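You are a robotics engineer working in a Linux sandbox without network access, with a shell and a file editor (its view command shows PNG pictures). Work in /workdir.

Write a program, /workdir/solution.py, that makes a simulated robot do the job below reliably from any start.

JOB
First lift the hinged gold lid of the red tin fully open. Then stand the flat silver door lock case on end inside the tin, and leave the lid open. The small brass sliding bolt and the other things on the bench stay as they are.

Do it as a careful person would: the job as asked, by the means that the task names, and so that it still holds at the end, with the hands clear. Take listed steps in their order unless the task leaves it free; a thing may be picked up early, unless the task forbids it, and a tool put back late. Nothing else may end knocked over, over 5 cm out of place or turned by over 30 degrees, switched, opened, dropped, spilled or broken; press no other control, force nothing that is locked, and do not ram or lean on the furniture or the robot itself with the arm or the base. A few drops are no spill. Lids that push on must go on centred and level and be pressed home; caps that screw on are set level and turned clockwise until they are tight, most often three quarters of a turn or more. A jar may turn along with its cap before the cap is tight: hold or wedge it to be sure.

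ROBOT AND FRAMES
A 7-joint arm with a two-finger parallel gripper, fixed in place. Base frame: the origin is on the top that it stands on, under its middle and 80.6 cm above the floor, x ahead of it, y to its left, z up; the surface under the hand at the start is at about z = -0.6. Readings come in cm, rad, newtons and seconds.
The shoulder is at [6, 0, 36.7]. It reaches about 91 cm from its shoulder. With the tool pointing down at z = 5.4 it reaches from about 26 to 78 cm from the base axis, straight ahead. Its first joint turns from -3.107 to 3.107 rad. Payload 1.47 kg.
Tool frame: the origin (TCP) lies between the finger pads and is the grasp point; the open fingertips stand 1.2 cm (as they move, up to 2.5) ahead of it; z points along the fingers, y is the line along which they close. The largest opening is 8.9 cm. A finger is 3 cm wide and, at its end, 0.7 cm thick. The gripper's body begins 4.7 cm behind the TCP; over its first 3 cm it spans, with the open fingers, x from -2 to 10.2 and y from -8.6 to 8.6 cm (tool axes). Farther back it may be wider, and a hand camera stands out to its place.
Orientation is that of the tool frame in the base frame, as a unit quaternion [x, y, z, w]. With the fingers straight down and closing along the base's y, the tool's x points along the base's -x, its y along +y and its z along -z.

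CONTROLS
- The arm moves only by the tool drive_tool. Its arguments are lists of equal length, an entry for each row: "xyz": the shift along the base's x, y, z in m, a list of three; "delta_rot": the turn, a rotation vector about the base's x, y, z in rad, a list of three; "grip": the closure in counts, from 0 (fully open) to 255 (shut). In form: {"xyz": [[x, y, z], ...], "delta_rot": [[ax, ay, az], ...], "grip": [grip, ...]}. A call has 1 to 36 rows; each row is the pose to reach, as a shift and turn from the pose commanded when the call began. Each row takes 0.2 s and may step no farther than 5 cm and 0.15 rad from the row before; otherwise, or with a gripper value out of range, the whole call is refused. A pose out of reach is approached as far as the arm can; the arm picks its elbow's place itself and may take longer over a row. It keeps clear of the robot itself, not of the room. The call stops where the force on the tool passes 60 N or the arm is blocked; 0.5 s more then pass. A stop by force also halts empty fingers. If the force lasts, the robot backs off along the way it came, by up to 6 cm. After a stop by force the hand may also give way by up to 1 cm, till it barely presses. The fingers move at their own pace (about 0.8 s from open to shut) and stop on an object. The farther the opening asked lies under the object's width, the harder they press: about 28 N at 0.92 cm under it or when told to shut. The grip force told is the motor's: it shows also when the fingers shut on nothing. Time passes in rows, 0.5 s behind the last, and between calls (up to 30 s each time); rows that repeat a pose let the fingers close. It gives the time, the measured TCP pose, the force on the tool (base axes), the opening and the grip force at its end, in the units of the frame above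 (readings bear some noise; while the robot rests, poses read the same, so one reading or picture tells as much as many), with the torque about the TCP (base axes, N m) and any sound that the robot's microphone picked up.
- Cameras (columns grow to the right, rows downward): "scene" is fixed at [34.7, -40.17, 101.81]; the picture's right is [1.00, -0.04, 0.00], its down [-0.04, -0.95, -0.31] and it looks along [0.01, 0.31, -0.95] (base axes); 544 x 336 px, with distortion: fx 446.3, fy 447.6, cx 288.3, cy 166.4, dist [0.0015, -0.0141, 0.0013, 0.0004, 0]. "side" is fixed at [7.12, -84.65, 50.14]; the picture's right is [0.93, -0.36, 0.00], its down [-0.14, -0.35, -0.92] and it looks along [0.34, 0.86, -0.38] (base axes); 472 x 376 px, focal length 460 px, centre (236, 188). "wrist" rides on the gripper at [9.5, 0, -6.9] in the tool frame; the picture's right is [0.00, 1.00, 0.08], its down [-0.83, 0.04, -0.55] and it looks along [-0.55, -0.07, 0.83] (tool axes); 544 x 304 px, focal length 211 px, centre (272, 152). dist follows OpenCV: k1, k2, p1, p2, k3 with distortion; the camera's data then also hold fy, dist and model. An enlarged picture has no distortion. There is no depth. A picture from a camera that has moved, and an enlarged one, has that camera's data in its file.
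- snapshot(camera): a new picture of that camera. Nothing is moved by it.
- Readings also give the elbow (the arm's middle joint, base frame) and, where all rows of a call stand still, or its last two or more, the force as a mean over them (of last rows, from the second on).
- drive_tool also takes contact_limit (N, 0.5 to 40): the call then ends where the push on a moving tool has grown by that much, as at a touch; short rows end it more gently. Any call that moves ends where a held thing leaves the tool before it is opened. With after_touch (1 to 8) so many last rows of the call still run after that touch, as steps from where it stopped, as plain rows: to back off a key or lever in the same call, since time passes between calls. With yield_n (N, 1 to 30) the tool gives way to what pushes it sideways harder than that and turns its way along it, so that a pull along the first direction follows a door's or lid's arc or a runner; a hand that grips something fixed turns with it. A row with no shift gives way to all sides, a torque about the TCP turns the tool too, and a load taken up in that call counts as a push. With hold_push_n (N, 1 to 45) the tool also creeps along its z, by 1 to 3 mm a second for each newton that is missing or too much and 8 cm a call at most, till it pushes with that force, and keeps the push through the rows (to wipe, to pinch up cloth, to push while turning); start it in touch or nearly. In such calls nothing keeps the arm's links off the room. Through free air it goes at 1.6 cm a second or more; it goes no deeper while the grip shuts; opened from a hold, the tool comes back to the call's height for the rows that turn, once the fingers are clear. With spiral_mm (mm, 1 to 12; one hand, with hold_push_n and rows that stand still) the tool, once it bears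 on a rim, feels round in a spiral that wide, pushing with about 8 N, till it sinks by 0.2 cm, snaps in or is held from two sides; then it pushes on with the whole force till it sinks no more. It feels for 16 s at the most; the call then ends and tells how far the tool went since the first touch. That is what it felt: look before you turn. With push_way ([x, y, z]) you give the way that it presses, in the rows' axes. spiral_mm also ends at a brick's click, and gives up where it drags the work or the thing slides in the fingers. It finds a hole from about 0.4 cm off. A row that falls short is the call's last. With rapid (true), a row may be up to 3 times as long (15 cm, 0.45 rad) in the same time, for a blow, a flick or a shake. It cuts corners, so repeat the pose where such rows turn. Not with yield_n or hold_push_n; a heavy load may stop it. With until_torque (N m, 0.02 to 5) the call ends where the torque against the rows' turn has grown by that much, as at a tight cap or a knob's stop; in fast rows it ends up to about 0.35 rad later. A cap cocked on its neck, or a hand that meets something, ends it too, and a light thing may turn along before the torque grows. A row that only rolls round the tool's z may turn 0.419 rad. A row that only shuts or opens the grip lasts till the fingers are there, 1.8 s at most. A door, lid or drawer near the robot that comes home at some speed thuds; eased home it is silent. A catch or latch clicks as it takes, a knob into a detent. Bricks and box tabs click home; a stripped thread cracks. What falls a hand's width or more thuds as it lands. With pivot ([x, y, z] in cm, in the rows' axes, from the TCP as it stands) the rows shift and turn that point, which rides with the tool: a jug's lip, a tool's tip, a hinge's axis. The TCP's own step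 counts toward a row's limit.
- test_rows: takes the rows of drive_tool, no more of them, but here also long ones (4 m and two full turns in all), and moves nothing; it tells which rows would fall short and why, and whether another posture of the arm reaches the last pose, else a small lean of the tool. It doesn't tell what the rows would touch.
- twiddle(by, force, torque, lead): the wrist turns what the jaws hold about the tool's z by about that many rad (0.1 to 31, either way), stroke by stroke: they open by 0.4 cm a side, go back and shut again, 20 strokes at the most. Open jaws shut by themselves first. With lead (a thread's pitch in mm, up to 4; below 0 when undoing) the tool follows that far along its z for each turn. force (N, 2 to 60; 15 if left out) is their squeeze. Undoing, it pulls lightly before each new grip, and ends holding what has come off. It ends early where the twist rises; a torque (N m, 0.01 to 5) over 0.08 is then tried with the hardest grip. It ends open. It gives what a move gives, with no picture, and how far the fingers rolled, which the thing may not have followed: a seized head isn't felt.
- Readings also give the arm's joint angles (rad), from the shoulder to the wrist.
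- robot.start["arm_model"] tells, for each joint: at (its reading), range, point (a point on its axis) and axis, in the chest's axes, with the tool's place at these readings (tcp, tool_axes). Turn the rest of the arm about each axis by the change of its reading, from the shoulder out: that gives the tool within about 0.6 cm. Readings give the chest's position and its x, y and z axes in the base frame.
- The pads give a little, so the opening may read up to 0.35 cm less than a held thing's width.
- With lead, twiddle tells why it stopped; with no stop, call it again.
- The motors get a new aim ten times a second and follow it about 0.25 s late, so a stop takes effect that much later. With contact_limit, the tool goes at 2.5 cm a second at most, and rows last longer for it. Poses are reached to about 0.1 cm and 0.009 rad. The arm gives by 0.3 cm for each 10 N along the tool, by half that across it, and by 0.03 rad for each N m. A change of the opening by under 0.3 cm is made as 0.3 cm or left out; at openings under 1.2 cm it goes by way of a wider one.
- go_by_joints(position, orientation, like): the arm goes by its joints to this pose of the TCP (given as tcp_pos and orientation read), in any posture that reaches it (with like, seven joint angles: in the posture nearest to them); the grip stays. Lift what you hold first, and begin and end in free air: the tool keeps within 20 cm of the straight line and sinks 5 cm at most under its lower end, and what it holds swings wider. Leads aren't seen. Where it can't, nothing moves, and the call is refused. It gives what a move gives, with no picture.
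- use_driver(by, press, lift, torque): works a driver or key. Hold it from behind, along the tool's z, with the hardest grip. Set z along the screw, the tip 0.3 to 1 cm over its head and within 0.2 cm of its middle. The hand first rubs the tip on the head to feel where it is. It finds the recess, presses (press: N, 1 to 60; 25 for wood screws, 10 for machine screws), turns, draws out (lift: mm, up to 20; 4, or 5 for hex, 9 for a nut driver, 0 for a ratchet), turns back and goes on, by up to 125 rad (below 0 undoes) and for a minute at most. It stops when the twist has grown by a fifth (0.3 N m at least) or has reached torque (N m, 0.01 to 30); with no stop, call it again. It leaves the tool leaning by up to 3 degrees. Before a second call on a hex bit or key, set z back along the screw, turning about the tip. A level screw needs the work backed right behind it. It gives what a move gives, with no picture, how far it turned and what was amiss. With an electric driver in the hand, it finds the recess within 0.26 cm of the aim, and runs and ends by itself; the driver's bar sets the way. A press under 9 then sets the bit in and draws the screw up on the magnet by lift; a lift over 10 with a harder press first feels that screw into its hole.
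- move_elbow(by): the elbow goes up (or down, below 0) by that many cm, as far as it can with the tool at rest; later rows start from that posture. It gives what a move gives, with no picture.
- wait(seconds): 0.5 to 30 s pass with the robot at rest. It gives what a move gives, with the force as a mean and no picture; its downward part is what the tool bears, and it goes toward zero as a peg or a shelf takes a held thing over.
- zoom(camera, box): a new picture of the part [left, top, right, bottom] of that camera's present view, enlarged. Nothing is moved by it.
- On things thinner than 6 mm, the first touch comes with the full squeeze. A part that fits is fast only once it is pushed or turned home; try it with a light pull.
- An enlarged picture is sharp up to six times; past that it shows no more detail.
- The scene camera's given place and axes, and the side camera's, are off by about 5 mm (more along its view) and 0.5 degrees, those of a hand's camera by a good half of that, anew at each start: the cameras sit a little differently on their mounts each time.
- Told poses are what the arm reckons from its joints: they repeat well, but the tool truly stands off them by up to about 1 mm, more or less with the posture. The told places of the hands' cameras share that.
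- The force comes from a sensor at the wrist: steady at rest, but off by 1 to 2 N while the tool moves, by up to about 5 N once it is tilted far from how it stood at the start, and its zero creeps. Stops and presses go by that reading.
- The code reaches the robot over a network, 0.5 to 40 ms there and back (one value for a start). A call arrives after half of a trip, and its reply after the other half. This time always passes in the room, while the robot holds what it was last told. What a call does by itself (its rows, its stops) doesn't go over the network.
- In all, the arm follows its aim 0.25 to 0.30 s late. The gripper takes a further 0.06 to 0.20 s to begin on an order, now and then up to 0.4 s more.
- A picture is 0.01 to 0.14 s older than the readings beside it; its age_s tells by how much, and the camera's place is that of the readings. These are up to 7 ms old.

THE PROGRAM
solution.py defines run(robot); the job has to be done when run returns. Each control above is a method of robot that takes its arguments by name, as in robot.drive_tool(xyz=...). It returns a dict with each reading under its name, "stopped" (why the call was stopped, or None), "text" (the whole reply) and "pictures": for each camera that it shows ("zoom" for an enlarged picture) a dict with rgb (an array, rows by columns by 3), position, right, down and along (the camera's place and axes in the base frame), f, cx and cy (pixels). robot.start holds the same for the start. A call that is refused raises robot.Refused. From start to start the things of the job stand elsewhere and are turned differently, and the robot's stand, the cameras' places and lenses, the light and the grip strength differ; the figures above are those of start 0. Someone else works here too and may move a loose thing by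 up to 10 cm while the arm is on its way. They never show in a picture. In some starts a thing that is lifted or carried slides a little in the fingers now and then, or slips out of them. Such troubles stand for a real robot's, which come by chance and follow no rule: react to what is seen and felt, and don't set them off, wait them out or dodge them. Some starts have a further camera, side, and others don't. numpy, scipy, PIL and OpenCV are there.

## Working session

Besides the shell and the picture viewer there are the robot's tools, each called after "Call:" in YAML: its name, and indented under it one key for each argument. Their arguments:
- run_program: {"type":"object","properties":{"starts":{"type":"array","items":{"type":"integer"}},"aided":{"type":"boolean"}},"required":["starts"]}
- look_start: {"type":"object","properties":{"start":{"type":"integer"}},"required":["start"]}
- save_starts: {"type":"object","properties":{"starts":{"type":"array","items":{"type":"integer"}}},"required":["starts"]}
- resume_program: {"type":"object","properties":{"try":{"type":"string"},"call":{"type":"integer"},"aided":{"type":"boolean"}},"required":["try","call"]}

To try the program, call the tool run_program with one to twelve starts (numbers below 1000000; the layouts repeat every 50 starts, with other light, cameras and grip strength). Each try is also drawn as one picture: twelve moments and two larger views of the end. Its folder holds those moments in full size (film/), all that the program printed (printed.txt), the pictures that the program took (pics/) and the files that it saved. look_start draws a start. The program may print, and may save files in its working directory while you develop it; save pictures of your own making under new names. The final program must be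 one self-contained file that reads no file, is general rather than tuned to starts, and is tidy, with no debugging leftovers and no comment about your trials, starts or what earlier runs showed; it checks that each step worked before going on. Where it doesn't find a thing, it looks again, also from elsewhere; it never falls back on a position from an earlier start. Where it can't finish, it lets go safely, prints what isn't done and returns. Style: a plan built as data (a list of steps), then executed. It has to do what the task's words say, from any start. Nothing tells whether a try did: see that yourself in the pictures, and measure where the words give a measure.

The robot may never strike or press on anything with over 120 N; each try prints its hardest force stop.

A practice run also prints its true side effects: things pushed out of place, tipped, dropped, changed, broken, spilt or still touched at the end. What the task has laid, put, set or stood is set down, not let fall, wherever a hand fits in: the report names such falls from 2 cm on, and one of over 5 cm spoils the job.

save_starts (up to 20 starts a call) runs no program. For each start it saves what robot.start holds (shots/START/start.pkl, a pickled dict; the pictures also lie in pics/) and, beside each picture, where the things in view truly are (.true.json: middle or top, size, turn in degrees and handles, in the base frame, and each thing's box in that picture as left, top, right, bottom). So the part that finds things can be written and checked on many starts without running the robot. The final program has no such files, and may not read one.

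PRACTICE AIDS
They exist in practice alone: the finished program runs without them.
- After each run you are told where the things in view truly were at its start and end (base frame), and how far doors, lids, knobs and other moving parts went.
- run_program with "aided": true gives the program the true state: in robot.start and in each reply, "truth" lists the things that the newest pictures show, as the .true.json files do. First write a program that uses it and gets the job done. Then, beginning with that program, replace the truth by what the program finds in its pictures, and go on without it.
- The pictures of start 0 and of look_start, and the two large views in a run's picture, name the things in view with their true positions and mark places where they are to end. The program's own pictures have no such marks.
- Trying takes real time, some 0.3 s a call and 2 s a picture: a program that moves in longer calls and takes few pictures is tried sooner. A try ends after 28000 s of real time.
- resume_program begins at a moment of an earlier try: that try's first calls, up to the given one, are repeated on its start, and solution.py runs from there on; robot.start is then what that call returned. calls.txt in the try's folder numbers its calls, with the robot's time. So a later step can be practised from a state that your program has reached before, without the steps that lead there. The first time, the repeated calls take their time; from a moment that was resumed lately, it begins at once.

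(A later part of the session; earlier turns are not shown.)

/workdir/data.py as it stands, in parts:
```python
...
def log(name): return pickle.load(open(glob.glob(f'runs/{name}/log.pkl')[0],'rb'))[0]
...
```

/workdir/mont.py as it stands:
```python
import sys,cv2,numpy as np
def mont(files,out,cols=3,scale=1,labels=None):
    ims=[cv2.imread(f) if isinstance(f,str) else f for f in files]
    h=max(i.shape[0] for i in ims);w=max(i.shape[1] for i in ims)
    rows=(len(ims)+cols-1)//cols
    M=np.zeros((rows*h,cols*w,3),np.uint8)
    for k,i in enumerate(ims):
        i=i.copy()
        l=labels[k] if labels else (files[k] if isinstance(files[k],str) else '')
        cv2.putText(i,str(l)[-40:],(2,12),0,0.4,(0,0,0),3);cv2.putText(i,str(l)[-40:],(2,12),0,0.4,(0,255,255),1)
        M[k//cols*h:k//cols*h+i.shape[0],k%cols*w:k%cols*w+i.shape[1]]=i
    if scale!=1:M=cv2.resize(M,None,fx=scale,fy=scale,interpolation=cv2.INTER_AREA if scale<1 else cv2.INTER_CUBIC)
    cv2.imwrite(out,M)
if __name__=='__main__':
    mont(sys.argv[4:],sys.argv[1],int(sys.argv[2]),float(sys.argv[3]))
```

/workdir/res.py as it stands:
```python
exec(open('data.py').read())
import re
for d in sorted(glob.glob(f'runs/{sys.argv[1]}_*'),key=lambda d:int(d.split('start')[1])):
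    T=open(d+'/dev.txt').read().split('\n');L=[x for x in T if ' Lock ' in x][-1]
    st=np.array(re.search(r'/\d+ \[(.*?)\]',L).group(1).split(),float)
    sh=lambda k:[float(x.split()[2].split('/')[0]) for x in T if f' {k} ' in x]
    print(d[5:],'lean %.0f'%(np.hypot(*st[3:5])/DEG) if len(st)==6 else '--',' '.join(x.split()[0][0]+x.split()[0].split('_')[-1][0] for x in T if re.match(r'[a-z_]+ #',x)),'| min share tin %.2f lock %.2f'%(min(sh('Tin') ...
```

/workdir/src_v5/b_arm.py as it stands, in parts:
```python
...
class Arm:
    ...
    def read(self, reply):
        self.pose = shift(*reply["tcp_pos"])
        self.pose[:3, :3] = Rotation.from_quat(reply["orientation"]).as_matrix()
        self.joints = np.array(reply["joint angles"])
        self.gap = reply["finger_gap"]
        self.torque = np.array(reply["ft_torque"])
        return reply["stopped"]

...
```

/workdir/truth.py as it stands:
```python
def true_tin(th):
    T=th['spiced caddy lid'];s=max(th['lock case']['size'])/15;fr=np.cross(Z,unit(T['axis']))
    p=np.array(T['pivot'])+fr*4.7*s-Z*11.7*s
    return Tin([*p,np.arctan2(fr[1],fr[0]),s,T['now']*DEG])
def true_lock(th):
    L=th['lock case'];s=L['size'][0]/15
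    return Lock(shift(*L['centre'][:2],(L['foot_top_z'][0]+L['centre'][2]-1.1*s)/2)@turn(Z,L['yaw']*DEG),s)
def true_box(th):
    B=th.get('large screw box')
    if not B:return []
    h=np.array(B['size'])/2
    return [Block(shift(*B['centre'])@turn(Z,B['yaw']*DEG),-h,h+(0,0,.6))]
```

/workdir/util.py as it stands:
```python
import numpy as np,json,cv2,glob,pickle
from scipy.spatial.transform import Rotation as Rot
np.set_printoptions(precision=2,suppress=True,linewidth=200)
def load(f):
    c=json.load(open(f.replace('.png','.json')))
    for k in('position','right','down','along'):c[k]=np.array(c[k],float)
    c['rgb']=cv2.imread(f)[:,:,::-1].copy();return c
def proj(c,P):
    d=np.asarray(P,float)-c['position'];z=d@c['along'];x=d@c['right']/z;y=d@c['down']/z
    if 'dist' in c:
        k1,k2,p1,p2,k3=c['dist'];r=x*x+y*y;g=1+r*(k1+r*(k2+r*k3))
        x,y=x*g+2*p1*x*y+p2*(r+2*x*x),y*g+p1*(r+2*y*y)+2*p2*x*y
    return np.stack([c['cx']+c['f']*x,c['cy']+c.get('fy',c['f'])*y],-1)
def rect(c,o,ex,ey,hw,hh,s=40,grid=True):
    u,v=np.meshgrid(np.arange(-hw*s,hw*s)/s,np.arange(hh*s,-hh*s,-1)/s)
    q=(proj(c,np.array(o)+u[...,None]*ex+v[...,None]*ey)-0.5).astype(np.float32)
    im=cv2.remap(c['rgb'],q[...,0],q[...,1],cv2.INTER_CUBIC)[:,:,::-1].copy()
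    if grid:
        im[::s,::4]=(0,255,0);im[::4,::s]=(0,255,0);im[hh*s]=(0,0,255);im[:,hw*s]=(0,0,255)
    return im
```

Call:
run_program:
  starts: [124,151,156,158,161,164,167,170,173,176,181,188]
  aided: true

```text
start 124: the program ran to its end; ended at 240 s after 152 calls; force stops 0; side effects: none; picture: runs/038_start124/film.png
truly, at the start (base frame, cm): spiced caddy lid middle [68.2, -8.7, 12.4], turned to 7.7 degrees (shut 0.0, open 105.0); lock case middle [75.9, 39.1, 0.2], turned 34.0 degrees
truly, at the end (base frame, cm): spiced caddy lid middle [62.8, -4.4, 16.2], turned to 105.0 degrees (shut 0.0, open 105.0); lock case middle [67.2, -8.9, 6.5], turned -39.0 degrees; lock latch middle [70.2, -10.9, 4.6], slid to 0.12 (shut 0.0, open 1.2); spiced tea caddy middle [68.0, -8.5, 5.1], turned 51.0 degrees; digital caliper middle [55.8, 11.4, -0.5], turned -7.0 degrees; caliper jaw middle [49.8, 13.4, -0.3], slid to -0.0 (shut 0.0, open 11.0)
truly, parts that move: spiced caddy lid turns from 0 (shut) to 105 (open) degrees: 7.7 at the start, 7.6 to 105 on the way, 105 at the end; caliper jaw slides from 0 (shut) to 110 (open) mm: -0 at the start, -0 to -0 on the way, -0 at the end; blue clamp jaw slides from -36 (shut) to 114 (open) mm: -36.2 at the start, -36.2 to -36.2 on the way, -36.2 at the end; top leg of the rule turns from 0 (shut) to 180 (open) degrees: 0 at the start, 0 to 0 on the way, 0 at the end; bolt knob slides from 0 (shut) to 32 (open) mm: -0 at the start, -0 to -0 on the way, -0 at the end; gauge fence slides from 0 (shut) to 74 (open) mm: 0 at the start, 0 to 0 on the way, 0 at the end; red clamp jaw slides from -36 (shut) to 114 (open) mm: -36.2 at the start, -36.2 to -36.2 on the way, -36.2 at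 the end; strap hinge leaf turns from 0 (shut) to 175 (open) degrees: -0 at the start, -0 to -0 on the way, -0 at the end
Done: the lid is open and the lock case stands in the tin.

start 151: the program ran to its end; ended at 229 s after 152 calls; force stops 0; side effects: none; picture: runs/038_start151/film.png
truly, at the start (base frame, cm): spiced caddy lid middle [11.9, -53.4, 12.4], turned to 6.7 degrees (shut 0.0, open 105.0); lock case middle [51.1, -48.8, 0.8], turned -49.0 degrees; spiced tea caddy middle [11.9, -53.4, 5.5], turned -94.0 degrees
truly, at the end (base frame, cm): spiced caddy lid middle [18.7, -53.9, 16.2], turned to 104.8 degrees (shut 0.0, open 105.0); lock case middle [12.3, -51.8, 7.7], turned -94.0 degrees; inside of the spiced caddy top [12.3, -53.4, -0.1], turned -94.0 degrees; lock latch middle [12.3, -54.9, 5.1], slid to -0.0 (shut 0.0, open 1.1); spiced tea caddy middle [12.3, -53.4, 5.5], turned -94.0 degrees; digital caliper middle [19.1, -34.9, 0.2], turned -77.0 degrees; caliper jaw middle [19.0, -28.6, 0.4], slid to -0.0 (shut 0.0, open 11.0); bolt knob middle [34.8, -37.5, 1.1], slid to -0.0 (shut 0.0, open 3.2); barrel bolt middle [34.6, -38.0, 0.7], turned -112.0 degrees; blue clamp jaw middle [30.4, -28.1, 0.7], slid to -3.5 (shut -3.5, open 11.0); sliding clamp middle [29.4, -29.7, 0.7], turned -89.0 degrees
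truly, parts that move: spiced caddy lid turns from 0 (shut) to 105 (open) degrees: 6.7 at the start, 6.6 to 105 on the way, 104.8 at the end; caliper jaw slides from 0 (shut) to 110 (open) mm: -0 at the start, -0 to -0 on the way, -0 at the end; blue clamp jaw slides from -35 (shut) to 110 (open) mm: -35 at the start, -35 to -35 on the way, -35 at the end; bolt knob slides from 0 (shut) to 32 (open) mm: -0 at the start, -0 to -0 on the way, -0 at the end; gauge fence slides from 0 (shut) to 85 (open) mm: 0 at the start, 0 to 0 on the way, 0 at the end; red clamp jaw slides from -35 (shut) to 110 (open) mm: -35 at the start, -35 to -35 on the way, -35 at the end; bevel tongue turns from 0 (shut) to 90 (open) degrees: 0 at the start, 0 to 0 on the way, 0 at the end; top leg of the rule turns from 0 (shut) to 180 (open) degrees: 0 at the start, 0 to 0 on the way, 0 at the end
Done: the lid is open and the lock case stands in the tin.

start 156: the program ran to its end; ended at 331 s after 215 calls; force stops 0; side effects: none; picture: runs/038_start156/film.png
truly, at the start (base frame, cm): spiced caddy lid middle [18.1, -51.3, 11.5], turned to -0.0 degrees (shut 0.0, open 105.0); lock case middle [51.5, -47.3, 0.7], turned -50.0 degrees; inside of the spiced caddy top [18.1, -51.2, -0.1], turned -42.0 degrees; spiced tea caddy middle [18.1, -51.2, 5.4], turned -42.0 degrees; digital caliper middle [18.6, -33.4, 0.2], turned -84.0 degrees; caliper jaw middle [19.3, -27.2, 0.4], slid to -0.0 (shut 0.0, open 11.0); blue clamp jaw middle [28.6, -30.4, 0.6], slid to -3.25 (shut -3.3, open 10.2); sliding clamp middle [27.7, -32.0, 0.6], turned -86.0 degrees
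truly, at the end (base frame, cm): spiced caddy lid middle [22.4, -46.4, 15.8], turned to 105.0 degrees (shut 0.0, open 105.0); lock case middle [17.5, -49.7, 7.4], turned -49.0 degrees; inside of the spiced caddy top [18.2, -51.0, -0.1], turned -42.0 degrees; lock latch middle [19.7, -51.8, 4.9], slid to -0.0 (shut 0.0, open 1.1); spiced tea caddy middle [18.2, -51.0, 5.4], turned -42.0 degrees; digital caliper middle [18.6, -33.4, 0.2], turned -84.0 degrees; caliper jaw middle [19.3, -27.2, 0.4], slid to -0.0 (shut 0.0, open 11.0); blue clamp jaw middle [28.6, -30.4, 0.6], slid to -3.25 (shut -3.3, open 10.2); bolt knob middle [38.9, -38.5, 0.9], slid to -0.0 (shut 0.0, open 2.8); barrel bolt middle [39.1, -38.9, 0.5], turned -58.0 degrees; sliding clamp middle [27.7, -32.0, 0.6], turned -86.0 degrees; door spindle middle [46.9, -52.5, 0.0], turned -35.0 degrees; door spindle middle [46.8, -57.8, 0.0], turned -6.0 degrees
truly, parts that move: spiced caddy lid turns from 0 (shut) to 105 (open) degrees: -0 at the start, -0 to 105 on the way, 105 at the end; caliper jaw slides from 0 (shut) to 110 (open) mm: -0 at the start, -0 to -0 on the way, -0 at the end; blue clamp jaw slides from -33 (shut) to 102 (open) mm: -32.5 at the start, -32.5 to -32.5 on the way, -32.5 at the end; bolt knob slides from 0 (shut) to 28 (open) mm: -0 at the start, -0 to -0 on the way, -0 at the end; gauge fence slides from 0 (shut) to 86 (open) mm: 0 at the start, 0 to 0 on the way, 0 at the end; strap hinge leaf turns from 0 (shut) to 175 (open) degrees: -0 at the start, -0 to -0 on the way, -0 at the end; bevel tongue turns from 0 (shut) to 90 (open) degrees: 0 at the start, 0 to 0 on the way, 0 at the end; steel butt hinge leaf turns from 0 (shut) to 175 (open) degrees: -0 at the start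, -0 to -0 on the way, -0 at the end
Could not pick up the lock case: the lock case is not where it was
Could not pick up the lock case: there is no room for the hand
Done: the lid is open and the lock case stands in the tin.

start 158: the program ran to its end; ended at 364 s after 236 calls; force stops 0; side effects: none; picture: runs/038_start158/film.png
truly, at the start (base frame, cm): spiced caddy lid middle [13.2, -57.6, 11.7], turned to -0.0 degrees (shut 0.0, open 105.0); lock case middle [43.8, -56.5, 1.1], turned -48.0 degrees; spiced tea caddy middle [13.3, -57.6, 5.6], turned -137.0 degrees
truly, at the end (base frame, cm): spiced caddy lid middle [18.2, -62.9, 15.9], turned to 105.0 degrees (shut 0.0, open 105.0); lock case middle [15.0, -57.1, 7.7], turned -130.0 degrees; inside of the spiced caddy top [14.1, -58.3, 0.2], turned -139.0 degrees; spiced tea caddy middle [14.1, -58.3, 5.6], turned -139.0 degrees; bolt knob middle [30.7, -48.9, 1.4], slid to -0.0 (shut 0.0, open 3.2); barrel bolt middle [30.8, -49.4, 0.9], turned -80.0 degrees; blue clamp jaw middle [25.1, -35.3, 1.0], slid to -3.62 (shut -3.6, open 11.4); digital caliper middle [13.0, -38.1, 0.5], turned -83.0 degrees; caliper jaw middle [13.5, -31.9, 0.7], slid to -0.0 (shut 0.0, open 11.0); sliding clamp middle [23.9, -36.9, 1.0], turned -93.0 degrees; gauge fence middle [32.4, -30.6, 2.2], slid to 0.0 (shut 0.0, open 8.6); door spindle middle [39.3, -60.7, 0.4], turned -54.0 degrees; pencil gauge middle [32.6, -27.4, 2.1], turned -93.0 degrees; door spindle middle [38.4, -66.1, 0.4], turned -18.0 degrees; strap hinge leaf middle [40.8, -30.7, 0.2], turned to -0.0 degrees (shut 0.0, open 175.0); grinding disc middle [56.4, -44.9, 9.8], turned -70.0 degrees
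truly, parts that move: spiced caddy lid turns from 0 (shut) to 105 (open) degrees: -0 at the start, -0 to 105 on the way, 105 at the end; caliper jaw slides from 0 (shut) to 110 (open) mm: -0 at the start, -0 to -0 on the way, -0 at the end; blue clamp jaw slides from -36 (shut) to 114 (open) mm: -36.2 at the start, -36.2 to -36.2 on the way, -36.2 at the end; gauge fence slides from 0 (shut) to 86 (open) mm: 0 at the start, 0 to 0 on the way, 0 at the end; bolt knob slides from 0 (shut) to 32 (open) mm: -0 at the start, -0 to -0 on the way, -0 at the end; strap hinge leaf turns from 0 (shut) to 175 (open) degrees: -0 at the start, -0 to -0 on the way, -0 at the end; steel butt hinge leaf turns from 0 (shut) to 175 (open) degrees: -0 at the start, -0 to -0 on the way, -0 at the end; bevel tongue turns from 0 (shut) to 90 (open) degrees: 0 at the start, 0 to 0 on the way, 0 at the end
Could not pick up the lock case: the lock case does not sit in the fingers as it should
Done: the lid is open and the lock case stands in the tin.

start 161: the program ran to its end; ended at 229 s after 155 calls; force stops 0; side effects: none; picture: runs/038_start161/film.png
truly, at the start (base frame, cm): spiced caddy lid middle [5.9, -44.6, 12.3], turned to 15.7 degrees (shut 0.0, open 105.0); lock case middle [47.6, -48.5, 0.6], turned -44.0 degrees; inside of the spiced caddy top [5.9, -44.5, -0.3], turned 167.0 degrees; gauge fence middle [34.7, -21.3, 1.6], slid to 0.0 (shut 0.0, open 8.0); pencil gauge middle [35.5, -18.4, 1.6], turned -106.0 degrees; grinding disc middle [54.3, -36.7, 8.2], turned -30.0 degrees; strap hinge middle [41.8, -16.1, -0.3], turned -59.0 degrees; strap hinge leaf middle [45.2, -21.8, -0.3], turned to -0.0 degrees (shut 0.0, open 175.0)
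truly, at the end (base frame, cm): spiced caddy lid middle [4.2, -50.7, 15.2], turned to 105.0 degrees (shut 0.0, open 105.0); lock case middle [6.5, -44.8, 6.4], turned -110.0 degrees; spiced tea caddy middle [6.0, -45.0, 5.1], turned 163.0 degrees; lock latch middle [5.7, -48.0, 4.6], slid to 0.09 (shut 0.0, open 1.1); digital caliper middle [15.0, -33.4, 0.0], turned -80.0 degrees; caliper jaw middle [15.2, -27.1, 0.3], slid to -0.0 (shut 0.0, open 11.0); blue clamp jaw middle [27.1, -32.7, 0.5], slid to -3.31 (shut -3.3, open 10.4); sliding clamp middle [26.3, -34.4, 0.5], turned -82.0 degrees; barrel bolt middle [33.4, -41.1, 0.4], turned -139.0 degrees; gauge fence middle [34.7, -21.3, 1.6], slid to 0.0 (shut 0.0, open 8.0); pencil gauge middle [35.5, -18.4, 1.6], turned -106.0 degrees; door spindle middle [43.5, -51.9, -0.1], turned -51.0 degrees; door spindle middle [41.8, -57.2, -0.1], turned -17.0 degrees; strap hinge leaf middle [45.2, -21.8, -0.3], turned to -0.0 degrees (shut 0.0, open 175.0); grinding disc middle [54.3, -36.7, 8.2], turned -30.0 degrees; top leg of the rule middle [17.3, -3.9, 0.8], turned to 0.0 degrees (shut 0.0, open 180.0)
truly, parts that move: spiced caddy lid turns from 0 (shut) to 105 (open) degrees: 15.7 at the start, 15.2 to 105 on the way, 105 at the end; gauge fence slides from 0 (shut) to 80 (open) mm: 0 at the start, 0 to 0 on the way, 0 at the end; strap hinge leaf turns from 0 (shut) to 175 (open) degrees: -0 at the start, -0 to -0 on the way, -0 at the end; bolt knob slides from 0 (shut) to 30 (open) mm: -0 at the start, -0 to -0 on the way, -0 at the end; blue clamp jaw slides from -33 (shut) to 104 (open) mm: -33.1 at the start, -33.1 to -33.1 on the way, -33.1 at the end; lock latch slides from 0 (shut) to 11 (open) mm: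 -0 at the start, -0 to 4.5 on the way, 0.9 at the end; bevel tongue turns from 0 (shut) to 90 (open) degrees: 0 at the start, 0 to 0 on the way, 0 at the end; steel butt hinge leaf turns from 0 (shut) to 175 (open) degrees: -0 at the start, -0 to -0 on the way, -0 at the end
Done: the lid is open and the lock case stands in the tin.

start 164: the program ran to its end; ended at 243 s after 160 calls; force stops 0; side effects: none; picture: runs/038_start164/film.png
truly, at the start (base frame, cm): spiced caddy lid middle [13.2, -56.0, 12.1], turned to -0.0 degrees (shut 0.0, open 105.0); lock case middle [43.2, -54.2, 1.1], turned -50.0 degrees; masking film roll middle [53.8, -18.4, 6.7], turned -70.0 degrees; grinding disc middle [55.9, -41.9, 8.9], turned -79.0 degrees; gauge fence middle [32.3, -25.6, 2.0], slid to 0.0 (shut 0.0, open 7.9); pencil gauge middle [33.4, -22.9, 2.0], turned -113.0 degrees
truly, at the end (base frame, cm): spiced caddy lid middle [7.1, -59.2, 16.5], turned to 104.2 degrees (shut 0.0, open 105.0); lock case middle [13.2, -57.7, 8.0], turned 119.0 degrees; inside of the spiced caddy top [12.6, -56.2, 0.2], turned 119.0 degrees; lock latch middle [11.5, -55.2, 5.4], slid to -0.0 (shut 0.0, open 1.1); spiced tea caddy middle [12.6, -56.2, 5.8], turned 119.0 degrees; digital caliper middle [8.9, -37.4, 0.5], turned -116.0 degrees; caliper jaw middle [12.7, -32.5, 0.7], slid to -0.0 (shut 0.0, open 11.0); door spindle middle [37.5, -63.1, 0.4], turned -14.0 degrees; door spindle middle [39.3, -57.5, 0.4], turned -53.0 degrees; blue clamp jaw middle [24.5, -32.0, 0.9], slid to -3.31 (shut -3.3, open 10.4); bolt knob middle [36.1, -39.9, 1.2], slid to -0.0 (shut 0.0, open 2.8); barrel bolt middle [36.6, -40.2, 0.8], turned -35.0 degrees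; sliding clamp middle [23.4, -33.5, 0.9], turned -93.0 degrees; gauge fence middle [32.3, -25.6, 2.0], slid to 0.0 (shut 0.0, open 7.9)
truly, parts that move: spiced caddy lid turns from 0 (shut) to 105 (open) degrees: -0 at the start, -0 to 105 on the way, 104.2 at the end; gauge fence slides from 0 (shut) to 79 (open) mm: 0 at the start, 0 to 0 on the way, 0 at the end; bevel tongue turns from 0 (shut) to 90 (open) degrees: 0 at the start, 0 to 0 on the way, 0 at the end; steel butt hinge leaf turns from 0 (shut) to 175 (open) degrees: -0 at the start, -0 to -0 on the way, -0 at the end; red clamp jaw slides from -33 (shut) to 104 (open) mm: -33.1 at the start, -33.1 to -33.1 on the way, -33.1 at the end; blue clamp jaw slides from -33 (shut) to 104 (open) mm: -33.1 at the start, -33.1 to -33.1 on the way, -33.1 at the end; strap hinge leaf turns from 0 (shut) to 175 (open) degrees: -0 at the start, -0 to -0 on the way, -0 at the end; bolt knob slides from 0 (shut) to 28 (open) mm: -0 at the start, -0 to -0 on the way, -0 at the end
Done: the lid is open and the lock case stands in the tin.

start 167: the program ran to its end; ended at 230 s after 151 calls; force stops 0; side effects: none; picture: runs/038_start167/film.png
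truly, at the start (base frame, cm): spiced caddy lid middle [52.3, -38.6, 12.8], turned to 19.3 degrees (shut 0.0, open 105.0); lock case middle [75.4, -3.7, 0.7], turned -8.0 degrees; caliper jaw middle [40.8, -12.7, 0.4], slid to -0.0 (shut 0.0, open 11.0); digital caliper middle [45.1, -17.2, 0.2], turned -35.0 degrees
truly, at the end (base frame, cm): spiced caddy lid middle [57.7, -37.7, 15.4], turned to 105.0 degrees (shut 0.0, open 105.0); lock case middle [51.7, -38.5, 6.5], turned -78.0 degrees; inside of the spiced caddy top [51.8, -38.8, -0.1], turned -79.0 degrees; spiced tea caddy middle [51.8, -38.8, 5.2], turned -79.0 degrees; lock latch middle [52.6, -41.6, 4.8], slid to 0.19 (shut 0.0, open 1.1); digital caliper middle [45.1, -17.2, 0.2], turned -35.0 degrees; caliper jaw middle [40.8, -12.7, 0.4], slid to -0.0 (shut 0.0, open 11.0); blue clamp jaw middle [49.2, -3.7, 0.6], slid to -3.31 (shut -3.3, open 10.4); bolt knob middle [61.4, -6.1, 0.9], slid to -0.0 (shut 0.0, open 3.0); barrel bolt middle [61.9, -6.1, 0.6], turned -5.0 degrees; sliding clamp middle [50.0, -5.4, 0.6], turned -32.0 degrees
truly, parts that move: spiced caddy lid turns from 0 (shut) to 105 (open) degrees: 19.3 at the start, 19.2 to 105 on the way, 105 at the end; caliper jaw slides from 0 (shut) to 110 (open) mm: -0 at the start, -0 to -0 on the way, -0 at the end; blue clamp jaw slides from -33 (shut) to 104 (open) mm: -33.1 at the start, -33.1 to -33.1 on the way, -33.1 at the end; bolt knob slides from 0 (shut) to 30 (open) mm: -0 at the start, -0 to -0 on the way, -0 at the end; gauge fence slides from 0 (shut) to 83 (open) mm: 0 at the start, 0 to 0 on the way, 0 at the end; lock latch slides from 0 (shut) to 11 (open) mm: -0 at the start, -0 to 1.9 on the way, 1.9 at the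 end; strap hinge leaf turns from 0 (shut) to 175 (open) degrees: -0 at the start, -0 to -0 on the way, -0 at the end; top leg of the rule turns from 0 (shut) to 180 (open) degrees: 0 at the start, 0 to 0 on the way, 0 at the end
Done: the lid is open and the lock case stands in the tin.

start 170: the program ran to its end; ended at 465 s after 306 calls; force stops 0; side effects: none; picture: runs/038_start170/film.png
truly, at the start (base frame, cm): spiced caddy lid middle [39.6, -48.2, 13.6], turned to 20.5 degrees (shut 0.0, open 105.0); lock case middle [68.3, -7.6, 0.9], turned -15.0 degrees
truly, at the end (base frame, cm): spiced caddy lid middle [34.4, -51.2, 16.2], turned to 104.7 degrees (shut 0.0, open 105.0); lock case middle [40.2, -48.0, 7.0], turned 122.0 degrees; inside of the spiced caddy top [39.7, -47.9, 0.0], turned 122.0 degrees; lock latch middle [38.2, -45.2, 5.1], slid to 0.16 (shut 0.0, open 1.1); spiced tea caddy middle [39.7, -47.9, 5.6], turned 122.0 degrees; digital caliper middle [30.7, -21.0, 0.3], turned -88.0 degrees; caliper jaw middle [31.8, -14.8, 0.5], slid to -0.0 (shut 0.0, open 11.0)
truly, parts that move: spiced caddy lid turns from 0 (shut) to 105 (open) degrees: 20.5 at the start, 20.2 to 105 on the way, 104.7 at the end; caliper jaw slides from 0 (shut) to 110 (open) mm: -0 at the start, -0 to -0 on the way, -0 at the end; blue clamp jaw slides from -36 (shut) to 114 (open) mm: -36.4 at the start, -36.4 to -36.4 on the way, -36.4 at the end; bolt knob slides from 0 (shut) to 28 (open) mm: -0 at the start, -0 to -0 on the way, -0 at the end; gauge fence slides from 0 (shut) to 77 (open) mm: 0 at the start, 0 to 0 on the way, 0 at the end; top leg of the rule turns from 0 (shut) to 180 (open) degrees: 0 at the start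, 0 to 0 on the way, 0 at the end; strap hinge leaf turns from 0 (shut) to 175 (open) degrees: -0 at the start, -0 to -0 on the way, -0 at the end; lock latch slides from 0 (shut) to 11 (open) mm: -0 at the start, -0 to 1.6 on the way, 1.6 at the end
Could not pick up the lock case: the lock case does not sit in the fingers as it should
Could not pick up the lock case: the lock case is not where it was
Could not pick up the lock case: there is no room for the hand
Could not pick up the lock case: the lock case does not sit in the fingers as it should
Done: the lid is open and the lock case stands in the tin.

start 173: the program ran to its end; ended at 245 s after 160 calls; force stops 0; side effects: none; picture: runs/038_start173/film.png
truly, at the start (base frame, cm): spiced caddy lid middle [14.0, -49.6, 11.0], turned to 6.9 degrees (shut 0.0, open 105.0); lock case middle [50.2, -42.5, 0.1], turned -47.0 degrees; inside of the spiced caddy top [14.0, -49.6, -0.7], turned 145.0 degrees; spiced tea caddy middle [14.0, -49.6, 4.6], turned 145.0 degrees
truly, at the end (base frame, cm): spiced caddy lid middle [10.1, -54.5, 14.5], turned to 105.0 degrees (shut 0.0, open 105.0); lock case middle [13.8, -49.7, 5.8], turned 146.0 degrees; inside of the spiced caddy top [13.4, -49.5, -0.7], turned 146.0 degrees; lock latch middle [10.9, -48.1, 4.1], slid to 0.08 (shut 0.0, open 1.0); spiced tea caddy middle [13.4, -49.5, 4.6], turned 146.0 degrees; digital caliper middle [18.0, -30.7, -0.4], turned -83.0 degrees; caliper jaw middle [18.5, -24.5, -0.2], slid to -0.0 (shut 0.0, open 11.0); bolt knob middle [35.5, -35.2, 0.3], slid to -0.0 (shut 0.0, open 2.9); blue clamp jaw middle [29.0, -26.2, 0.1], slid to -3.47 (shut -3.5, open 10.9); barrel bolt middle [35.8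, -35.7, 0.0], turned -60.0 degrees; sliding clamp middle [28.2, -27.9, 0.1], turned -82.0 degrees; door spindle middle [46.4, -46.6, -0.5], turned -39.0 degrees; door spindle middle [45.8, -50.7, -0.5], turned -26.0 degrees; gauge fence middle [35.6, -13.0, 1.3], slid to 0.0 (shut 0.0, open 8.5); pencil gauge middle [34.4, -10.0, 1.2], turned -68.0 degrees; strap hinge leaf middle [42.1, -14.5, -0.8], turned to -0.0 degrees (shut 0.0, open 175.0)
truly, parts that move: spiced caddy lid turns from 0 (shut) to 105 (open) degrees: 6.9 at the start, 6.8 to 105 on the way, 105 at the end; bolt knob slides from 0 (shut) to 29 (open) mm: -0 at the start, -0 to -0 on the way, -0 at the end; blue clamp jaw slides from -35 (shut) to 109 (open) mm: -34.7 at the start, -34.7 to -34.7 on the way, -34.7 at the end; gauge fence slides from 0 (shut) to 85 (open) mm: 0 at the start, 0 to 0 on the way, 0 at the end; strap hinge leaf turns from 0 (shut) to 175 (open) degrees: -0 at the start, -0 to -0 on the way, -0 at the end; caliper jaw slides from 0 (shut) to 110 (open) mm: -0 at the start, -0 to -0 on the way, -0 at the end; top leg of the rule turns from 0 (shut) to 180 (open) degrees: 0 at the start, 0 to 0 on the way, 0 at the end; lock latch slides from 0 (shut) to 10 (open) mm: -0 at the start, -0 to 0.8 on the way, 0.8 at the end
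Done: the lid is open and the lock case stands in the tin.

start 176: the program ran to its end; ended at 312 s after 215 calls; force stops 0; side effects: none; picture: runs/038_start176/film.png
truly, at the start (base frame, cm): spiced caddy lid middle [34.8, -40.6, 13.5], turned to 17.1 degrees (shut 0.0, open 105.0); lock case middle [62.6, -3.3, 0.3], turned -12.0 degrees; inside of the spiced caddy top [34.7, -40.4, -0.6], turned -161.0 degrees; gauge fence middle [36.3, 10.4, 1.2], slid to 0.0 (shut 0.0, open 7.7); blue clamp jaw middle [37.7, -4.9, 0.1], slid to -3.32 (shut -3.3, open 10.4); sliding clamp middle [37.7, -6.8, 0.1], turned -55.0 degrees; grinding disc middle [62.0, 13.8, 8.9], turned -27.0 degrees; pencil gauge middle [35.0, 12.9, 1.1], turned -63.0 degrees; bolt knob middle [48.7, -6.2, 0.4], slid to -0.0 (shut 0.0, open 2.8); barrel bolt middle [49.0, -6.5, 0.0], turned -45.0 degrees; strap hinge leaf middle [47.4, 13.8, -0.7], turned to -0.0 degrees (shut 0.0, open 175.0); strap hinge middle [42.0, 17.7, -0.7], turned -36.0 degrees; digital caliper middle [27.8, -16.0, -0.3], turned -32.0 degrees; large screw box middle [63.1, 11.9, 3.9], turned -49.0 degrees; caliper jaw middle [23.3, -11.6, -0.1], slid to -0.0 (shut 0.0, open 11.0); masking film roll middle [43.9, 30.5, 6.1], turned -44.0 degrees
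truly, at the end (base frame, cm): spiced caddy lid middle [37.9, -48.5, 16.5], turned to 104.8 degrees (shut 0.0, open 105.0); lock case middle [34.7, -42.1, 6.1], turned -104.0 degrees; spiced tea caddy middle [34.7, -42.6, 5.3], turned -152.0 degrees; digital caliper middle [27.8, -16.0, -0.3], turned -32.0 degrees; caliper jaw middle [23.3, -11.6, -0.1], slid to -0.0 (shut 0.0, open 11.0)
truly, parts that move: spiced caddy lid turns from 0 (shut) to 105 (open) degrees: 17.1 at the start, 17.1 to 105 on the way, 104.8 at the end; gauge fence slides from 0 (shut) to 77 (open) mm: 0 at the start, 0 to 0 on the way, 0 at the end; blue clamp jaw slides from -33 (shut) to 104 (open) mm: -33.2 at the start, -33.2 to -33.2 on the way, -33.2 at the end; bolt knob slides from 0 (shut) to 28 (open) mm: -0 at the start, -0 to -0 on the way, -0 at the end; strap hinge leaf turns from 0 (shut) to 175 (open) degrees: -0 at the start, -0 to -0 on the way, -0 at the end; caliper jaw slides from 0 (shut) to 110 (open) mm: -0 at the start, -0 to -0 on the way, -0 at the end; lock latch slides from 0 (shut) to 12 (open) mm: -0 at the start, -0 to -0 on the way, -0 at the end
Could not pick up the lock case: the lock case does not sit in the fingers as it should
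Done: the lid is open and the lock case stands in the tin.

start 181: the program ran to its end; ended at 237 s after 162 calls; force stops 0; side effects: none; picture: runs/038_start181/film.png
truly, at the start (base frame, cm): spiced caddy lid middle [62.2, 3.4, 11.2], turned to 5.8 degrees (shut 0.0, open 105.0); lock case middle [76.0, 39.3, 0.1], turned 29.0 degrees; pencil gauge middle [46.4, 30.4, 1.2], turned -6.0 degrees; gauge fence middle [49.5, 30.1, 1.2], slid to 0.0 (shut 0.0, open 8.4); sliding clamp middle [55.4, 21.2, 0.0], turned -6.0 degrees; blue clamp jaw middle [54.0, 22.4, 0.0], slid to -3.32 (shut -3.3, open 10.4); caliper jaw middle [50.5, 13.6, -0.2], slid to -0.0 (shut 0.0, open 11.0); red clamp jaw middle [31.0, 23.3, 0.0], slid to -3.32 (shut -3.3, open 10.4); grinding disc middle [64.1, 47.0, 8.3], turned 53.0 degrees; digital caliper middle [56.4, 11.7, -0.4], turned -6.0 degrees; bevel tongue middle [27.4, 30.3, 0.9], turned to 0.0 degrees (shut 0.0, open 90.0); strap hinge middle [43.7, 41.6, -0.8], turned 31.0 degrees; top leg of the rule middle [31.5, 13.4, 0.2], turned to 0.0 degrees (shut 0.0, open 180.0); bolt knob middle [66.1, 25.9, 0.4], slid to -0.0 (shut 0.0, open 3.2); sliding bevel middle [27.6, 30.2, -0.2], turned -13.0 degrees; sliding clamp middle [32.4, 22.2, 0.0], turned -6.0 degrees
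truly, at the end (base frame, cm): spiced caddy lid middle [62.5, 9.8, 15.0], turned to 103.2 degrees (shut 0.0, open 105.0); lock case middle [62.0, 4.0, 6.0], turned -1.0 degrees; inside of the spiced caddy top [62.4, 3.9, -0.8], turned -1.0 degrees; lock latch middle [65.4, 4.2, 4.2], slid to 0.05 (shut 0.0, open 1.1); spiced tea caddy middle [62.4, 3.9, 4.7], turned -1.0 degrees; digital caliper middle [56.4, 11.7, -0.4], turned -6.0 degrees; caliper jaw middle [50.5, 13.6, -0.2], slid to -0.0 (shut 0.0, open 11.0); blue clamp jaw middle [54.0, 22.4, 0.0], slid to -3.32 (shut -3.3, open 10.4); sliding clamp middle [55.4, 21.2, 0.0], turned -6.0 degrees; bolt knob middle [66.1, 25.9, 0.4], slid to -0.0 (shut 0.0, open 3.2); barrel bolt middle [66.6, 25.7, 0.0], turned -18.0 degrees; gauge fence middle [49.5, 30.1, 1.2], slid to 0.0 (shut 0.0, open 8.4); top leg of the rule middle [31.5, 13.4, 0.2], turned to 0.0 degrees (shut 0.0, open 180.0); third leg of the rule middle [31.5, 13.4, -0.1], turned to 0.0 degrees (shut 0.0, open 180.0); second leg of the rule middle [31.5, 13.4, -0.5], turned to 0.0 degrees (shut 0.0, open 180.0); pencil gauge middle [46.4, 30.4, 1.2], turned -6.0 degrees
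truly, parts that move: spiced caddy lid turns from 0 (shut) to 105 (open) degrees: 5.8 at the start, 5.7 to 105 on the way, 103.2 at the end; gauge fence slides from 0 (shut) to 84 (open) mm: 0 at the start, 0 to 0 on the way, 0 at the end; blue clamp jaw slides from -33 (shut) to 104 (open) mm: -33.2 at the start, -33.2 to -33.2 on the way, -33.2 at the end; caliper jaw slides from 0 (shut) to 110 (open) mm: -0 at the start, -0 to -0 on the way, -0 at the end; red clamp jaw slides from -33 (shut) to 104 (open) mm: -33.2 at the start, -33.2 to -33.2 on the way, -33.2 at the end; bevel tongue turns from 0 (shut) to 90 (open) degrees: 0 at the start, 0 to 0 on the way, 0 at the end; top leg of the rule turns from 0 (shut) to 180 (open) degrees: 0 at the start, 0 to 0 on the way, 0 at the end; bolt knob slides from 0 (shut) to 32 (open) mm: -0 at the start, -0 to -0 on the way, -0 at the end
Done: the lid is open and the lock case stands in the tin.

start 188: the program ran to its end; ended at 239 s after 165 calls; force stops 0; side effects: none; picture: runs/038_start188/film.png
truly, at the start (base frame, cm): spiced caddy lid middle [26.8, -46.7, 14.4], turned to 19.1 degrees (shut 0.0, open 105.0); lock case middle [46.8, -46.0, 1.1], turned -46.0 degrees; inside of the spiced caddy top [26.7, -46.5, 0.1], turned -157.0 degrees; spiced tea caddy middle [26.7, -46.5, 6.1], turned -157.0 degrees; bolt knob middle [35.8, -35.2, 1.3], slid to -0.0 (shut 0.0, open 3.2); digital caliper middle [15.0, -30.0, 0.4], turned -99.0 degrees; barrel bolt middle [35.5, -35.7, 0.9], turned -124.0 degrees; blue clamp jaw middle [26.2, -24.9, 0.9], slid to -3.25 (shut -3.3, open 10.2); caliper jaw middle [17.2, -24.1, 0.6], slid to -0.0 (shut 0.0, open 11.0); door spindle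 middle [42.7, -50.0, 0.3], turned -37.0 degrees; sliding clamp middle [25.3, -26.4, 0.9], turned -89.0 degrees; door spindle middle [41.4, -55.6, 0.3], turned -2.0 degrees; grinding disc middle [50.1, -27.3, 9.3], turned -11.0 degrees; gauge fence middle [32.4, -19.7, 1.9], slid to 0.0 (shut 0.0, open 7.6)
truly, at the end (base frame, cm): spiced caddy lid middle [29.2, -52.4, 17.3], turned to 105.0 degrees (shut 0.0, open 105.0); lock case middle [25.5, -45.0, 8.4], turned -89.0 degrees; inside of the spiced caddy top [26.6, -46.3, 0.1], turned -157.0 degrees; spiced tea caddy middle [26.6, -46.3, 6.1], turned -157.0 degrees; lock latch middle [26.6, -48.0, 5.6], slid to -0.0 (shut 0.0, open 1.2); bolt knob middle [35.8, -35.2, 1.3], slid to -0.0 (shut 0.0, open 3.2); barrel bolt middle [35.5, -35.7, 0.9], turned -124.0 degrees; blue clamp jaw middle [26.2, -24.9, 0.9], slid to -3.25 (shut -3.3, open 10.2); gauge fence middle [32.4, -19.7, 1.9], slid to 0.0 (shut 0.0, open 7.6); grinding disc middle [50.1, -27.3, 9.3], turned -11.0 degrees; sliding clamp middle [25.3, -26.4, 0.9], turned -89.0 degrees; digital caliper middle [15.0, -30.0, 0.4], turned -99.0 degrees; caliper jaw middle [17.2, -24.1, 0.6], slid to -0.0 (shut 0.0, open 11.0); strap hinge leaf middle [39.4, -21.9, 0.1], turned to -0.0 degrees (shut 0.0, open 175.0); pencil gauge middle [32.4, -16.9, 1.8], turned -90.0 degrees; large screw box middle [51.7, -28.9, 4.5], turned -33.0 degrees
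truly, parts that move: spiced caddy lid turns from 0 (shut) to 105 (open) degrees: 19.1 at the start, 19.1 to 105 on the way, 105 at the end; bolt knob slides from 0 (shut) to 32 (open) mm: -0 at the start, -0 to -0 on the way, -0 at the end; blue clamp jaw slides from -33 (shut) to 102 (open) mm: -32.5 at the start, -32.5 to -32.5 on the way, -32.5 at the end; caliper jaw slides from 0 (shut) to 110 (open) mm: -0 at the start, -0 to -0 on the way, -0 at the end; gauge fence slides from 0 (shut) to 76 (open) mm: 0 at the start, 0 to 0 on the way, 0 at the end; strap hinge leaf turns from 0 (shut) to 175 (open) degrees: -0 at the start, -0 to -0 on the way, -0 at the end; steel butt hinge leaf turns from 0 (shut) to 175 (open) degrees: -0 at the start, -0 to -0 on the way, -0 at the end; lock latch slides from 0 (shut) to 12 (open) mm: -0 at the start, -0 to -0 on the way, -0 at the end
Done: the lid is open and the lock case stands in the tin.
```

```bash
cd /workdir && python res.py 038 | cut -c1-200; grep -v -e Carton runs/038_start176/dev.txt | cut -c1-150 | sed -n '/^swing_lid/,$p'
```

```text
038_start124 lean 14 cc ft fl sl ft pl sl ft fl ee | min share tin 0.49 lock 0.42 carton [0.51] short ['0.0'] ref 0 373s
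038_start151 lean 1 cc ft fl sl ft pl sl ft fl ee | min share tin 0.40 lock 0.43 carton [0.52] short ['0.0'] ref 0 357s
038_start156 lean 2 cc ft fl sl ft pl fl pl mr fl pl sl ft fl ee | min share tin 0.49 lock -0.12 carton [0.49, 0.5, 0.53] short ['0.0'] ref 0 491s
038_start158 lean 1 cc ft fl sl ft sl ft pl ft fl pl sl ft fl ee | min share tin 0.45 lock 0.42 carton [0.6, 0.54] short ['0.0'] ref 0 508s
038_start161 lean 14 cc ft fl sl ft pl sl ft fl ee | min share tin 0.41 lock 0.37 carton [0.54] short ['0.0'] ref 0 339s
038_start164 lean 0 cc ft fl sl ft pl sl ft fl ee | min share tin 0.48 lock 0.46 carton [0.48] short ['0.0'] ref 0 372s
038_start167 lean 14 cc ft fl sl ft pl sl ft fl ee | min share tin 0.41 lock 0.43 carton [0.49] short ['0.0'] ref 0 338s
038_start170 lean 14 cc ft fl sl ft pl ft fl pl fl pl mr fl pl ft fl pl sl ft fl ee | min share tin 0.42 lock -0.10 carton [0.53, 0.57, 0.52, 0.49, 0.57] short ['0.0'] ref 0 639s
038_start173 lean 14 cc ft fl sl ft pl sl ft fl ee | min share tin 0.48 lock 0.46 carton [0.59] short ['0.0'] ref 0 352s
038_start176 lean 22 cc ft fl sl ft pl ft fl pl sl ft fl ee | min share tin 0.43 lock 0.44 carton [0.51, 0.53] short ['0.0'] ref 9 473s
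038_start181 lean 14 cc ft fl sl ft pl sl ft fl ee | min share tin 0.45 lock 0.42 carton [0.57] short ['0.0'] ref 0 356s
038_start188 lean 1 cc ft fl sl ft pl sl ft fl ee | min share tin 0.44 lock 0.44 carton [0.57] short ['0.0'] ref 0 367s
swing_lid #53 88s
  width 0.6 to 108 c0.9 [-0.5  -0.87  0.  ]
  [12] Tin 0.43/90 [ 34.66 -40.33  -0.78   1.91   1.07   0.31] err [ 0.03  0.11  0.18  0.32 -0.03  0.56]
  [13] Tin 0.45/85 [ 34.67 -40.37  -0.71   1.91   1.07   0.3 ] err [ 0.04  0.07  0.24  0.19 -0.03  0.02]
  gap 0.89
find_tin #71 135s
  [15] Tin 0.51/274 [ 34.85 -40.42  -0.86   1.92   1.07   1.84] err [-0.04  0.04  0.1   0.08 -0.02  0.45]
pick_lock #84 152s
  end -1 dip 45 lean 0 swing 0 c4.5
  [16] Lock 0.51/83 [-0.08  0.05  0.01  0.   -0.   -0.  ] err [-0.09  0.02  0.06] s-0.007
  [17] Lock 0.50/83 [-0.08  0.04 -0.05  0.    0.   -0.01] err [-0.09  0.02  0.  ] s-0.007
  stop#97 drive_tool in row 18: TOUCH [58.03, -2.47, 1.62] [-0.1, 0.0, 0.5] [-0.02, -0.02, 0.05]
  stop#98 drive_tool in row 3: TOUCH [58.0, -2.46, 1.62] [-0.4, 0.3, 0.8] [-0.02, 0.02, 0.02]
  left 0.60
  [18] Lock 0.47/79 [-0.06  0.06 -0.02 -0.   -0.   -0.  ] err [-0.07  0.03  0.03] s-0.007
  gap 5.64
  stop#103 drive_tool in row 5: the held thing left the tool; the commanded pose is now the measured one [57.75, -2.43, 5.15] [-0.2, 0.1, -0.7] [-0.03
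>> Could not pick up the lock case: the lock case does not sit in the fingers as it should
find_tin #106 219s
  [21] Tin 0.51/275 [ 34.81 -40.37  -0.75   1.92   1.07   1.84] err [-0.08  0.08  0.21  0.13 -0.03  0.61]
find_lock #119 241s
  [22] Lock 0.51/79 [62.45 -3.29 -0.75  6.11  1.06] err [-0.05  0.01  0.12] s-0.010
  [23] Lock 0.47/156 [62.44 -3.29 -0.72  6.11  1.06] err [-0.06  0.01  0.14] s-0.010
pick_lock #131 262s
  end -1 dip 45 lean 0 swing 0 c4.4
  [24] Lock 0.49/83 [-0.05  0.03 -0.08  0.   -0.   -0.  ] err [-0.11  0.04  0.07] s-0.010
  [25] Lock 0.48/83 [-0.06  0.02 -0.12  0.   -0.   -0.  ] err [-0.12  0.03  0.03] s-0.010
  stop#144 drive_tool in row 19: TOUCH [57.83, -2.44, 1.57] [-0.2, -0.2, 0.4] [0.02, -0.02, 0.07]
  stop#145 drive_tool in row 3: TOUCH [57.82, -2.43, 1.57] [-0.2, -0.2, 0.2] [0.04, -0.04, 0.08]
  left 0.45
  [26] Lock 0.48/79 [-0.04  0.01 -0.12  0.   -0.   -0.  ] err [-0.1   0.02  0.03] s-0.010
  gap 5.64
  [27] Lock 0.55/73 [-0.16 -0.03 -0.23 -0.01  0.02  0.01] err [-0.18  0.05  0.04] s-0.010
stand_lock #152 335s
  refused go_by_joints it found no way there; nothing moved [-0.23  0.19 -0.02  2.42  0.98 -0.23 -0.2 ] [-0.57 -0.04 -0.02  2.49  0.45  0.23  0.82]
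  refused go_by_joints it found no way there; nothing moved [-0.23  0.19 -0.02  2.42  0.98 -0.23 -0.2 ] [-0.49  0.01 -0.01  2.43  0.8   0.16  0.34]
  refused go_by_joints it found no way there; nothing moved [-0.23  0.19 -0.02  2.42  0.98 -0.23 -0.2 ] [-0.5   0.03 -0.02  2.45  0.84  0.12  0.39]
  refused go_by_joints it found no way there; nothing moved [-0.23  0.19 -0.02  2.42  0.98 -0.23 -0.2 ] [-0.47  0.04 -0.06  2.45  0.82  0.18  0.36]
  refused go_by_joints it found no way there; nothing moved [-0.23  0.19 -0.02  2.42  0.98 -0.23 -0.2 ] [-0.44 -0.04 -0.05  2.49  0.85  0.09  0.36]
  refused go_by_joints it found no way there; nothing moved [-0.23  0.19 -0.02  2.42  0.98 -0.23 -0.2 ] [-0.42  0.01 -0.06  2.41  0.85  0.16  0.38]
  refused go_by_joints it found no way there; nothing moved [-0.23  0.19 -0.02  2.42  0.98 -0.23 -0.2 ] [-0.28 -0.01 -0.1   2.55  0.62 -0.16 -0.8 ]
  refused go_by_joints it found no way there; nothing moved [-0.23  0.19 -0.02  2.42  0.98 -0.23 -0.2 ] [-0.32 -0.03 -0.12  2.51  0.59 -0.11 -0.71]
  refused go_by_joints it found no way there; nothing moved [-0.23  0.19 -0.02  2.42  0.98 -0.23 -0.2 ] [-0.24  0.02 -0.1   2.46  0.7  -0.11 -0.85]
  c4.8 short 0.0 [-0.1  -0.72 -0.68]
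  [28] Lock 0.49/77 [ 0.37 -0.01  0.24  0.   -0.31 -0.01] err [-0.09 -0.05  0.13] s-0.010
  c4.6 short 0.0 [-0.01 -0.47 -0.88]
  [29] Lock 0.52/77 [ 0.25 -0.05  0.35 -0.   -0.31 -0.01] err [ 0.07 -0.02  0.07] s-0.010
  [30] Tin 0.45/92 [ 34.85 -40.46  -0.72   1.92   1.07   1.84] err [-0.03 -0.01  0.24 -0.15 -0.01  0.3 ]
  [31] Tin 0.56/56 [ 34.81 -40.49  -0.76   1.92   1.07   1.85] err [-0.08 -0.03  0.2   0.   -0.04  0.71]
  stop#184 drive_tool in row 13: TOUCH [32.99, -40.93, 13.65] [0.0, -0.2, -3.2] [-0.04, 0.07, 0.04]
  stop#185 drive_tool in row 4: TOUCH [32.89, -40.9, 13.65] [0.0, 0.2, -2.3] [-0.09, 0.06, 0.03]
  left 0.79
find_tin #190 438s
  [33] Tin 0.49/287 [ 34.7  -42.53  -0.79   2.06   1.07   1.84] err [-0.02  0.13  0.17  0.02 -0.03  0.5 ]
find_lock #203 454s
  [35] Lock 0.44/97 [ 1.81 -1.85 -1.3   0.23  0.31 -0.2 ] err [-0.13  0.04 -0.01] s-0.003
>> Done: the lid is open and the lock case stands in the tin.
end #215 473s
```

```bash
cd /workdir
ls runs/038_start176/pics | tail -16 | grep png; ls runs/038_start176/film; sed -n 178,192p runs/038_start176/calls.txt
```

```text
197_wrist.png
205_wrist.png
208_wrist.png
213_wrist.png
228_zoom.png
235_zoom.png
241_zoom.png
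247_zoom.png
00_0s.png
01_17s.png
02_35s.png
03_56s.png
04_74s.png
05_97s.png
06_123s.png
07_151s.png
08_179s.png
09_221s.png
10_264s.png
11_312s.png
178 275.1 s drive_tool
179 276.6 s drive_tool
180 281.4 s drive_tool
181 285.3 s drive_tool
182 286.2 s go_by_joints
183 287.0 s go_by_joints
184 287.8 s go_by_joints
185 288.6 s go_by_joints
186 290.0 s drive_tool
187 291.0 s wait
188 291.0 s zoom
189 292.9 s go_by_joints
190 294.5 s go_by_joints
191 295.9 s go_by_joints
192 297.3 s go_by_joints
```

```bash
cd /workdir && python mont.py m.png 2 1 runs/038_start176/pics/{205_wrist,208_wrist,213_wrist,228_zoom,241_zoom,247_zoom}.png; python - <<'E'
exec(open('data.py').read())
l,th=pickle.load(open('runs/038_start176/log.pkl','rb'))
for i in range(29,34):
    e=l[i];t=e['th'];print(i,e['tool'][:3,3],t['spiced tea caddy']['centre'],t['spiced tea caddy']['yaw'],t['lock case']['centre'],t['lock case']['yaw'],e['gap'])
E
cat data.py | cut -c1-170
```

```text
29 [ 32.99 -41.94  37.54] [34.8, -40.5, 5.3] -160.0 [34.2, -41.1, 31.8] 89.0 5.64
30 [ 33.05 -41.9   28.44] [34.8, -40.5, 5.3] -160.0 [34.2, -41.1, 22.7] 90.0 5.64
31 [ 32.94 -40.91  14.43] [34.8, -40.5, 5.3] -160.0 [34.1, -40.1, 8.7] 90.0 5.64
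32 [ 19.32 -43.72  35.64] [34.7, -42.6, 5.3] -152.0 [34.7, -42.1, 6.1] -104.0 8.88
33 [ 41.87 -27.24  35.64] [34.7, -42.6, 5.3] -152.0 [34.7, -42.1, 6.1] -104.0 8.88
import glob,json,pickle,time,sys,os
for f in sorted(glob.glob('src/[a-f]_*.py'))+['truth.py']:exec(open(f).read())
from mont import mont
from util import proj,rect
np.set_printoptions(precision=2,suppress=True,linewidth=200)
def shots():
    for d in sorted(glob.glob('shots/*'),key=lambda d:int(d.split('/')[1])):
        s=int(d.split('/')[1]);st=pickle.load(open(d+'/start.pkl','rb'));th={}
        for f in glob.glob(d+'/pics/*.true.json'):
            for t in json.load(open(f))['things']: th[t['name']]=t
        yield s,st,th
def logs(pat='runs/00[789]*'):
    for f in sorted(glob.glob(pat+'/log.pkl')):
        yield f.split('/')[1],pickle.load(open(f,'rb'))[0]
def arr(p): return {k:(np.array(v,float) if k in('position','right','down','along') else v) for k,v in p.items()}
def mkview(pic,tool=None,gap=None,fix=np.eye(4),screens=()):
    P=camera_pose(pic)
    if tool is not None:P=tool@fix@inverse(tool)@P
    return View(pic['rgb'],P,pic['f'],(pic['cx'],pic['cy']),(Fingers(tool,gap).blocks() if gap is not None else [])+list(screens))
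def draw(v,things,k=2,edges=False):
    im=v.rgb[:,:,::-1].copy()
    if edges:
        m=v.maps[:12].min(0);im//=3;im[m<.7]=(0,140,255);im[m==0]=255;im[(v.maps[RED]==0)&(m>.7),2]=120;im[(v.maps[BLUE]==0)&(m>.7),0]=200
    im=cv2.resize(im,None,fx=k,fy=k,interpolation=cv2.INTER_CUBIC)
    for t in things:
        M=Marks(v,t);px,la=M.pixels,M.layers;m=M.match(px,1.5)
        for p,l,g in zip(px,la,m):
            if l<12:cv2.circle(im,tuple((p*k).astype(int)),1,(0,255,0) if g>.5 else (255,0,255),-1)
    return im
def log(name): return pickle.load(open(glob.glob(f'runs/{name}/log.pkl')[0],'rb'))[0]
def eview(e,screens=(),fingers=True):
    P=camera_pose(e['pic'])
    w=e['src']=='wrist' or e['cam']=='wrist'
    if w and e['offset'] is not None:P=(shift(*e['tool'][:3,:3]@e['offset']) if e['offset'].ndim==1 else e['tool']@e['offset']@inverse(e['tool']))@P
    return View(e['pic']['rgb'],P,e['pic']['f'],(e['pic']['cx'],e['pic']['cy']),(Fingers(e['tool'],e['gap']).blocks() if w and fingers else [])+list(screens))
def eblocks(e): return [Block(p,-h,h) for p,h in e['nb']]
def earm(s,e=None):
    class r:start=pickle.load(open(f'shots/{s%50 if s%50<40 else 0}/start.pkl','rb'))
    A=Arm(r)
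    if e:
        A.pose,A.joints,A.gap=e['tool'],e['joints'],e['gap'];A.load=e['load'] and Lock(*e['load'])
    return A
```

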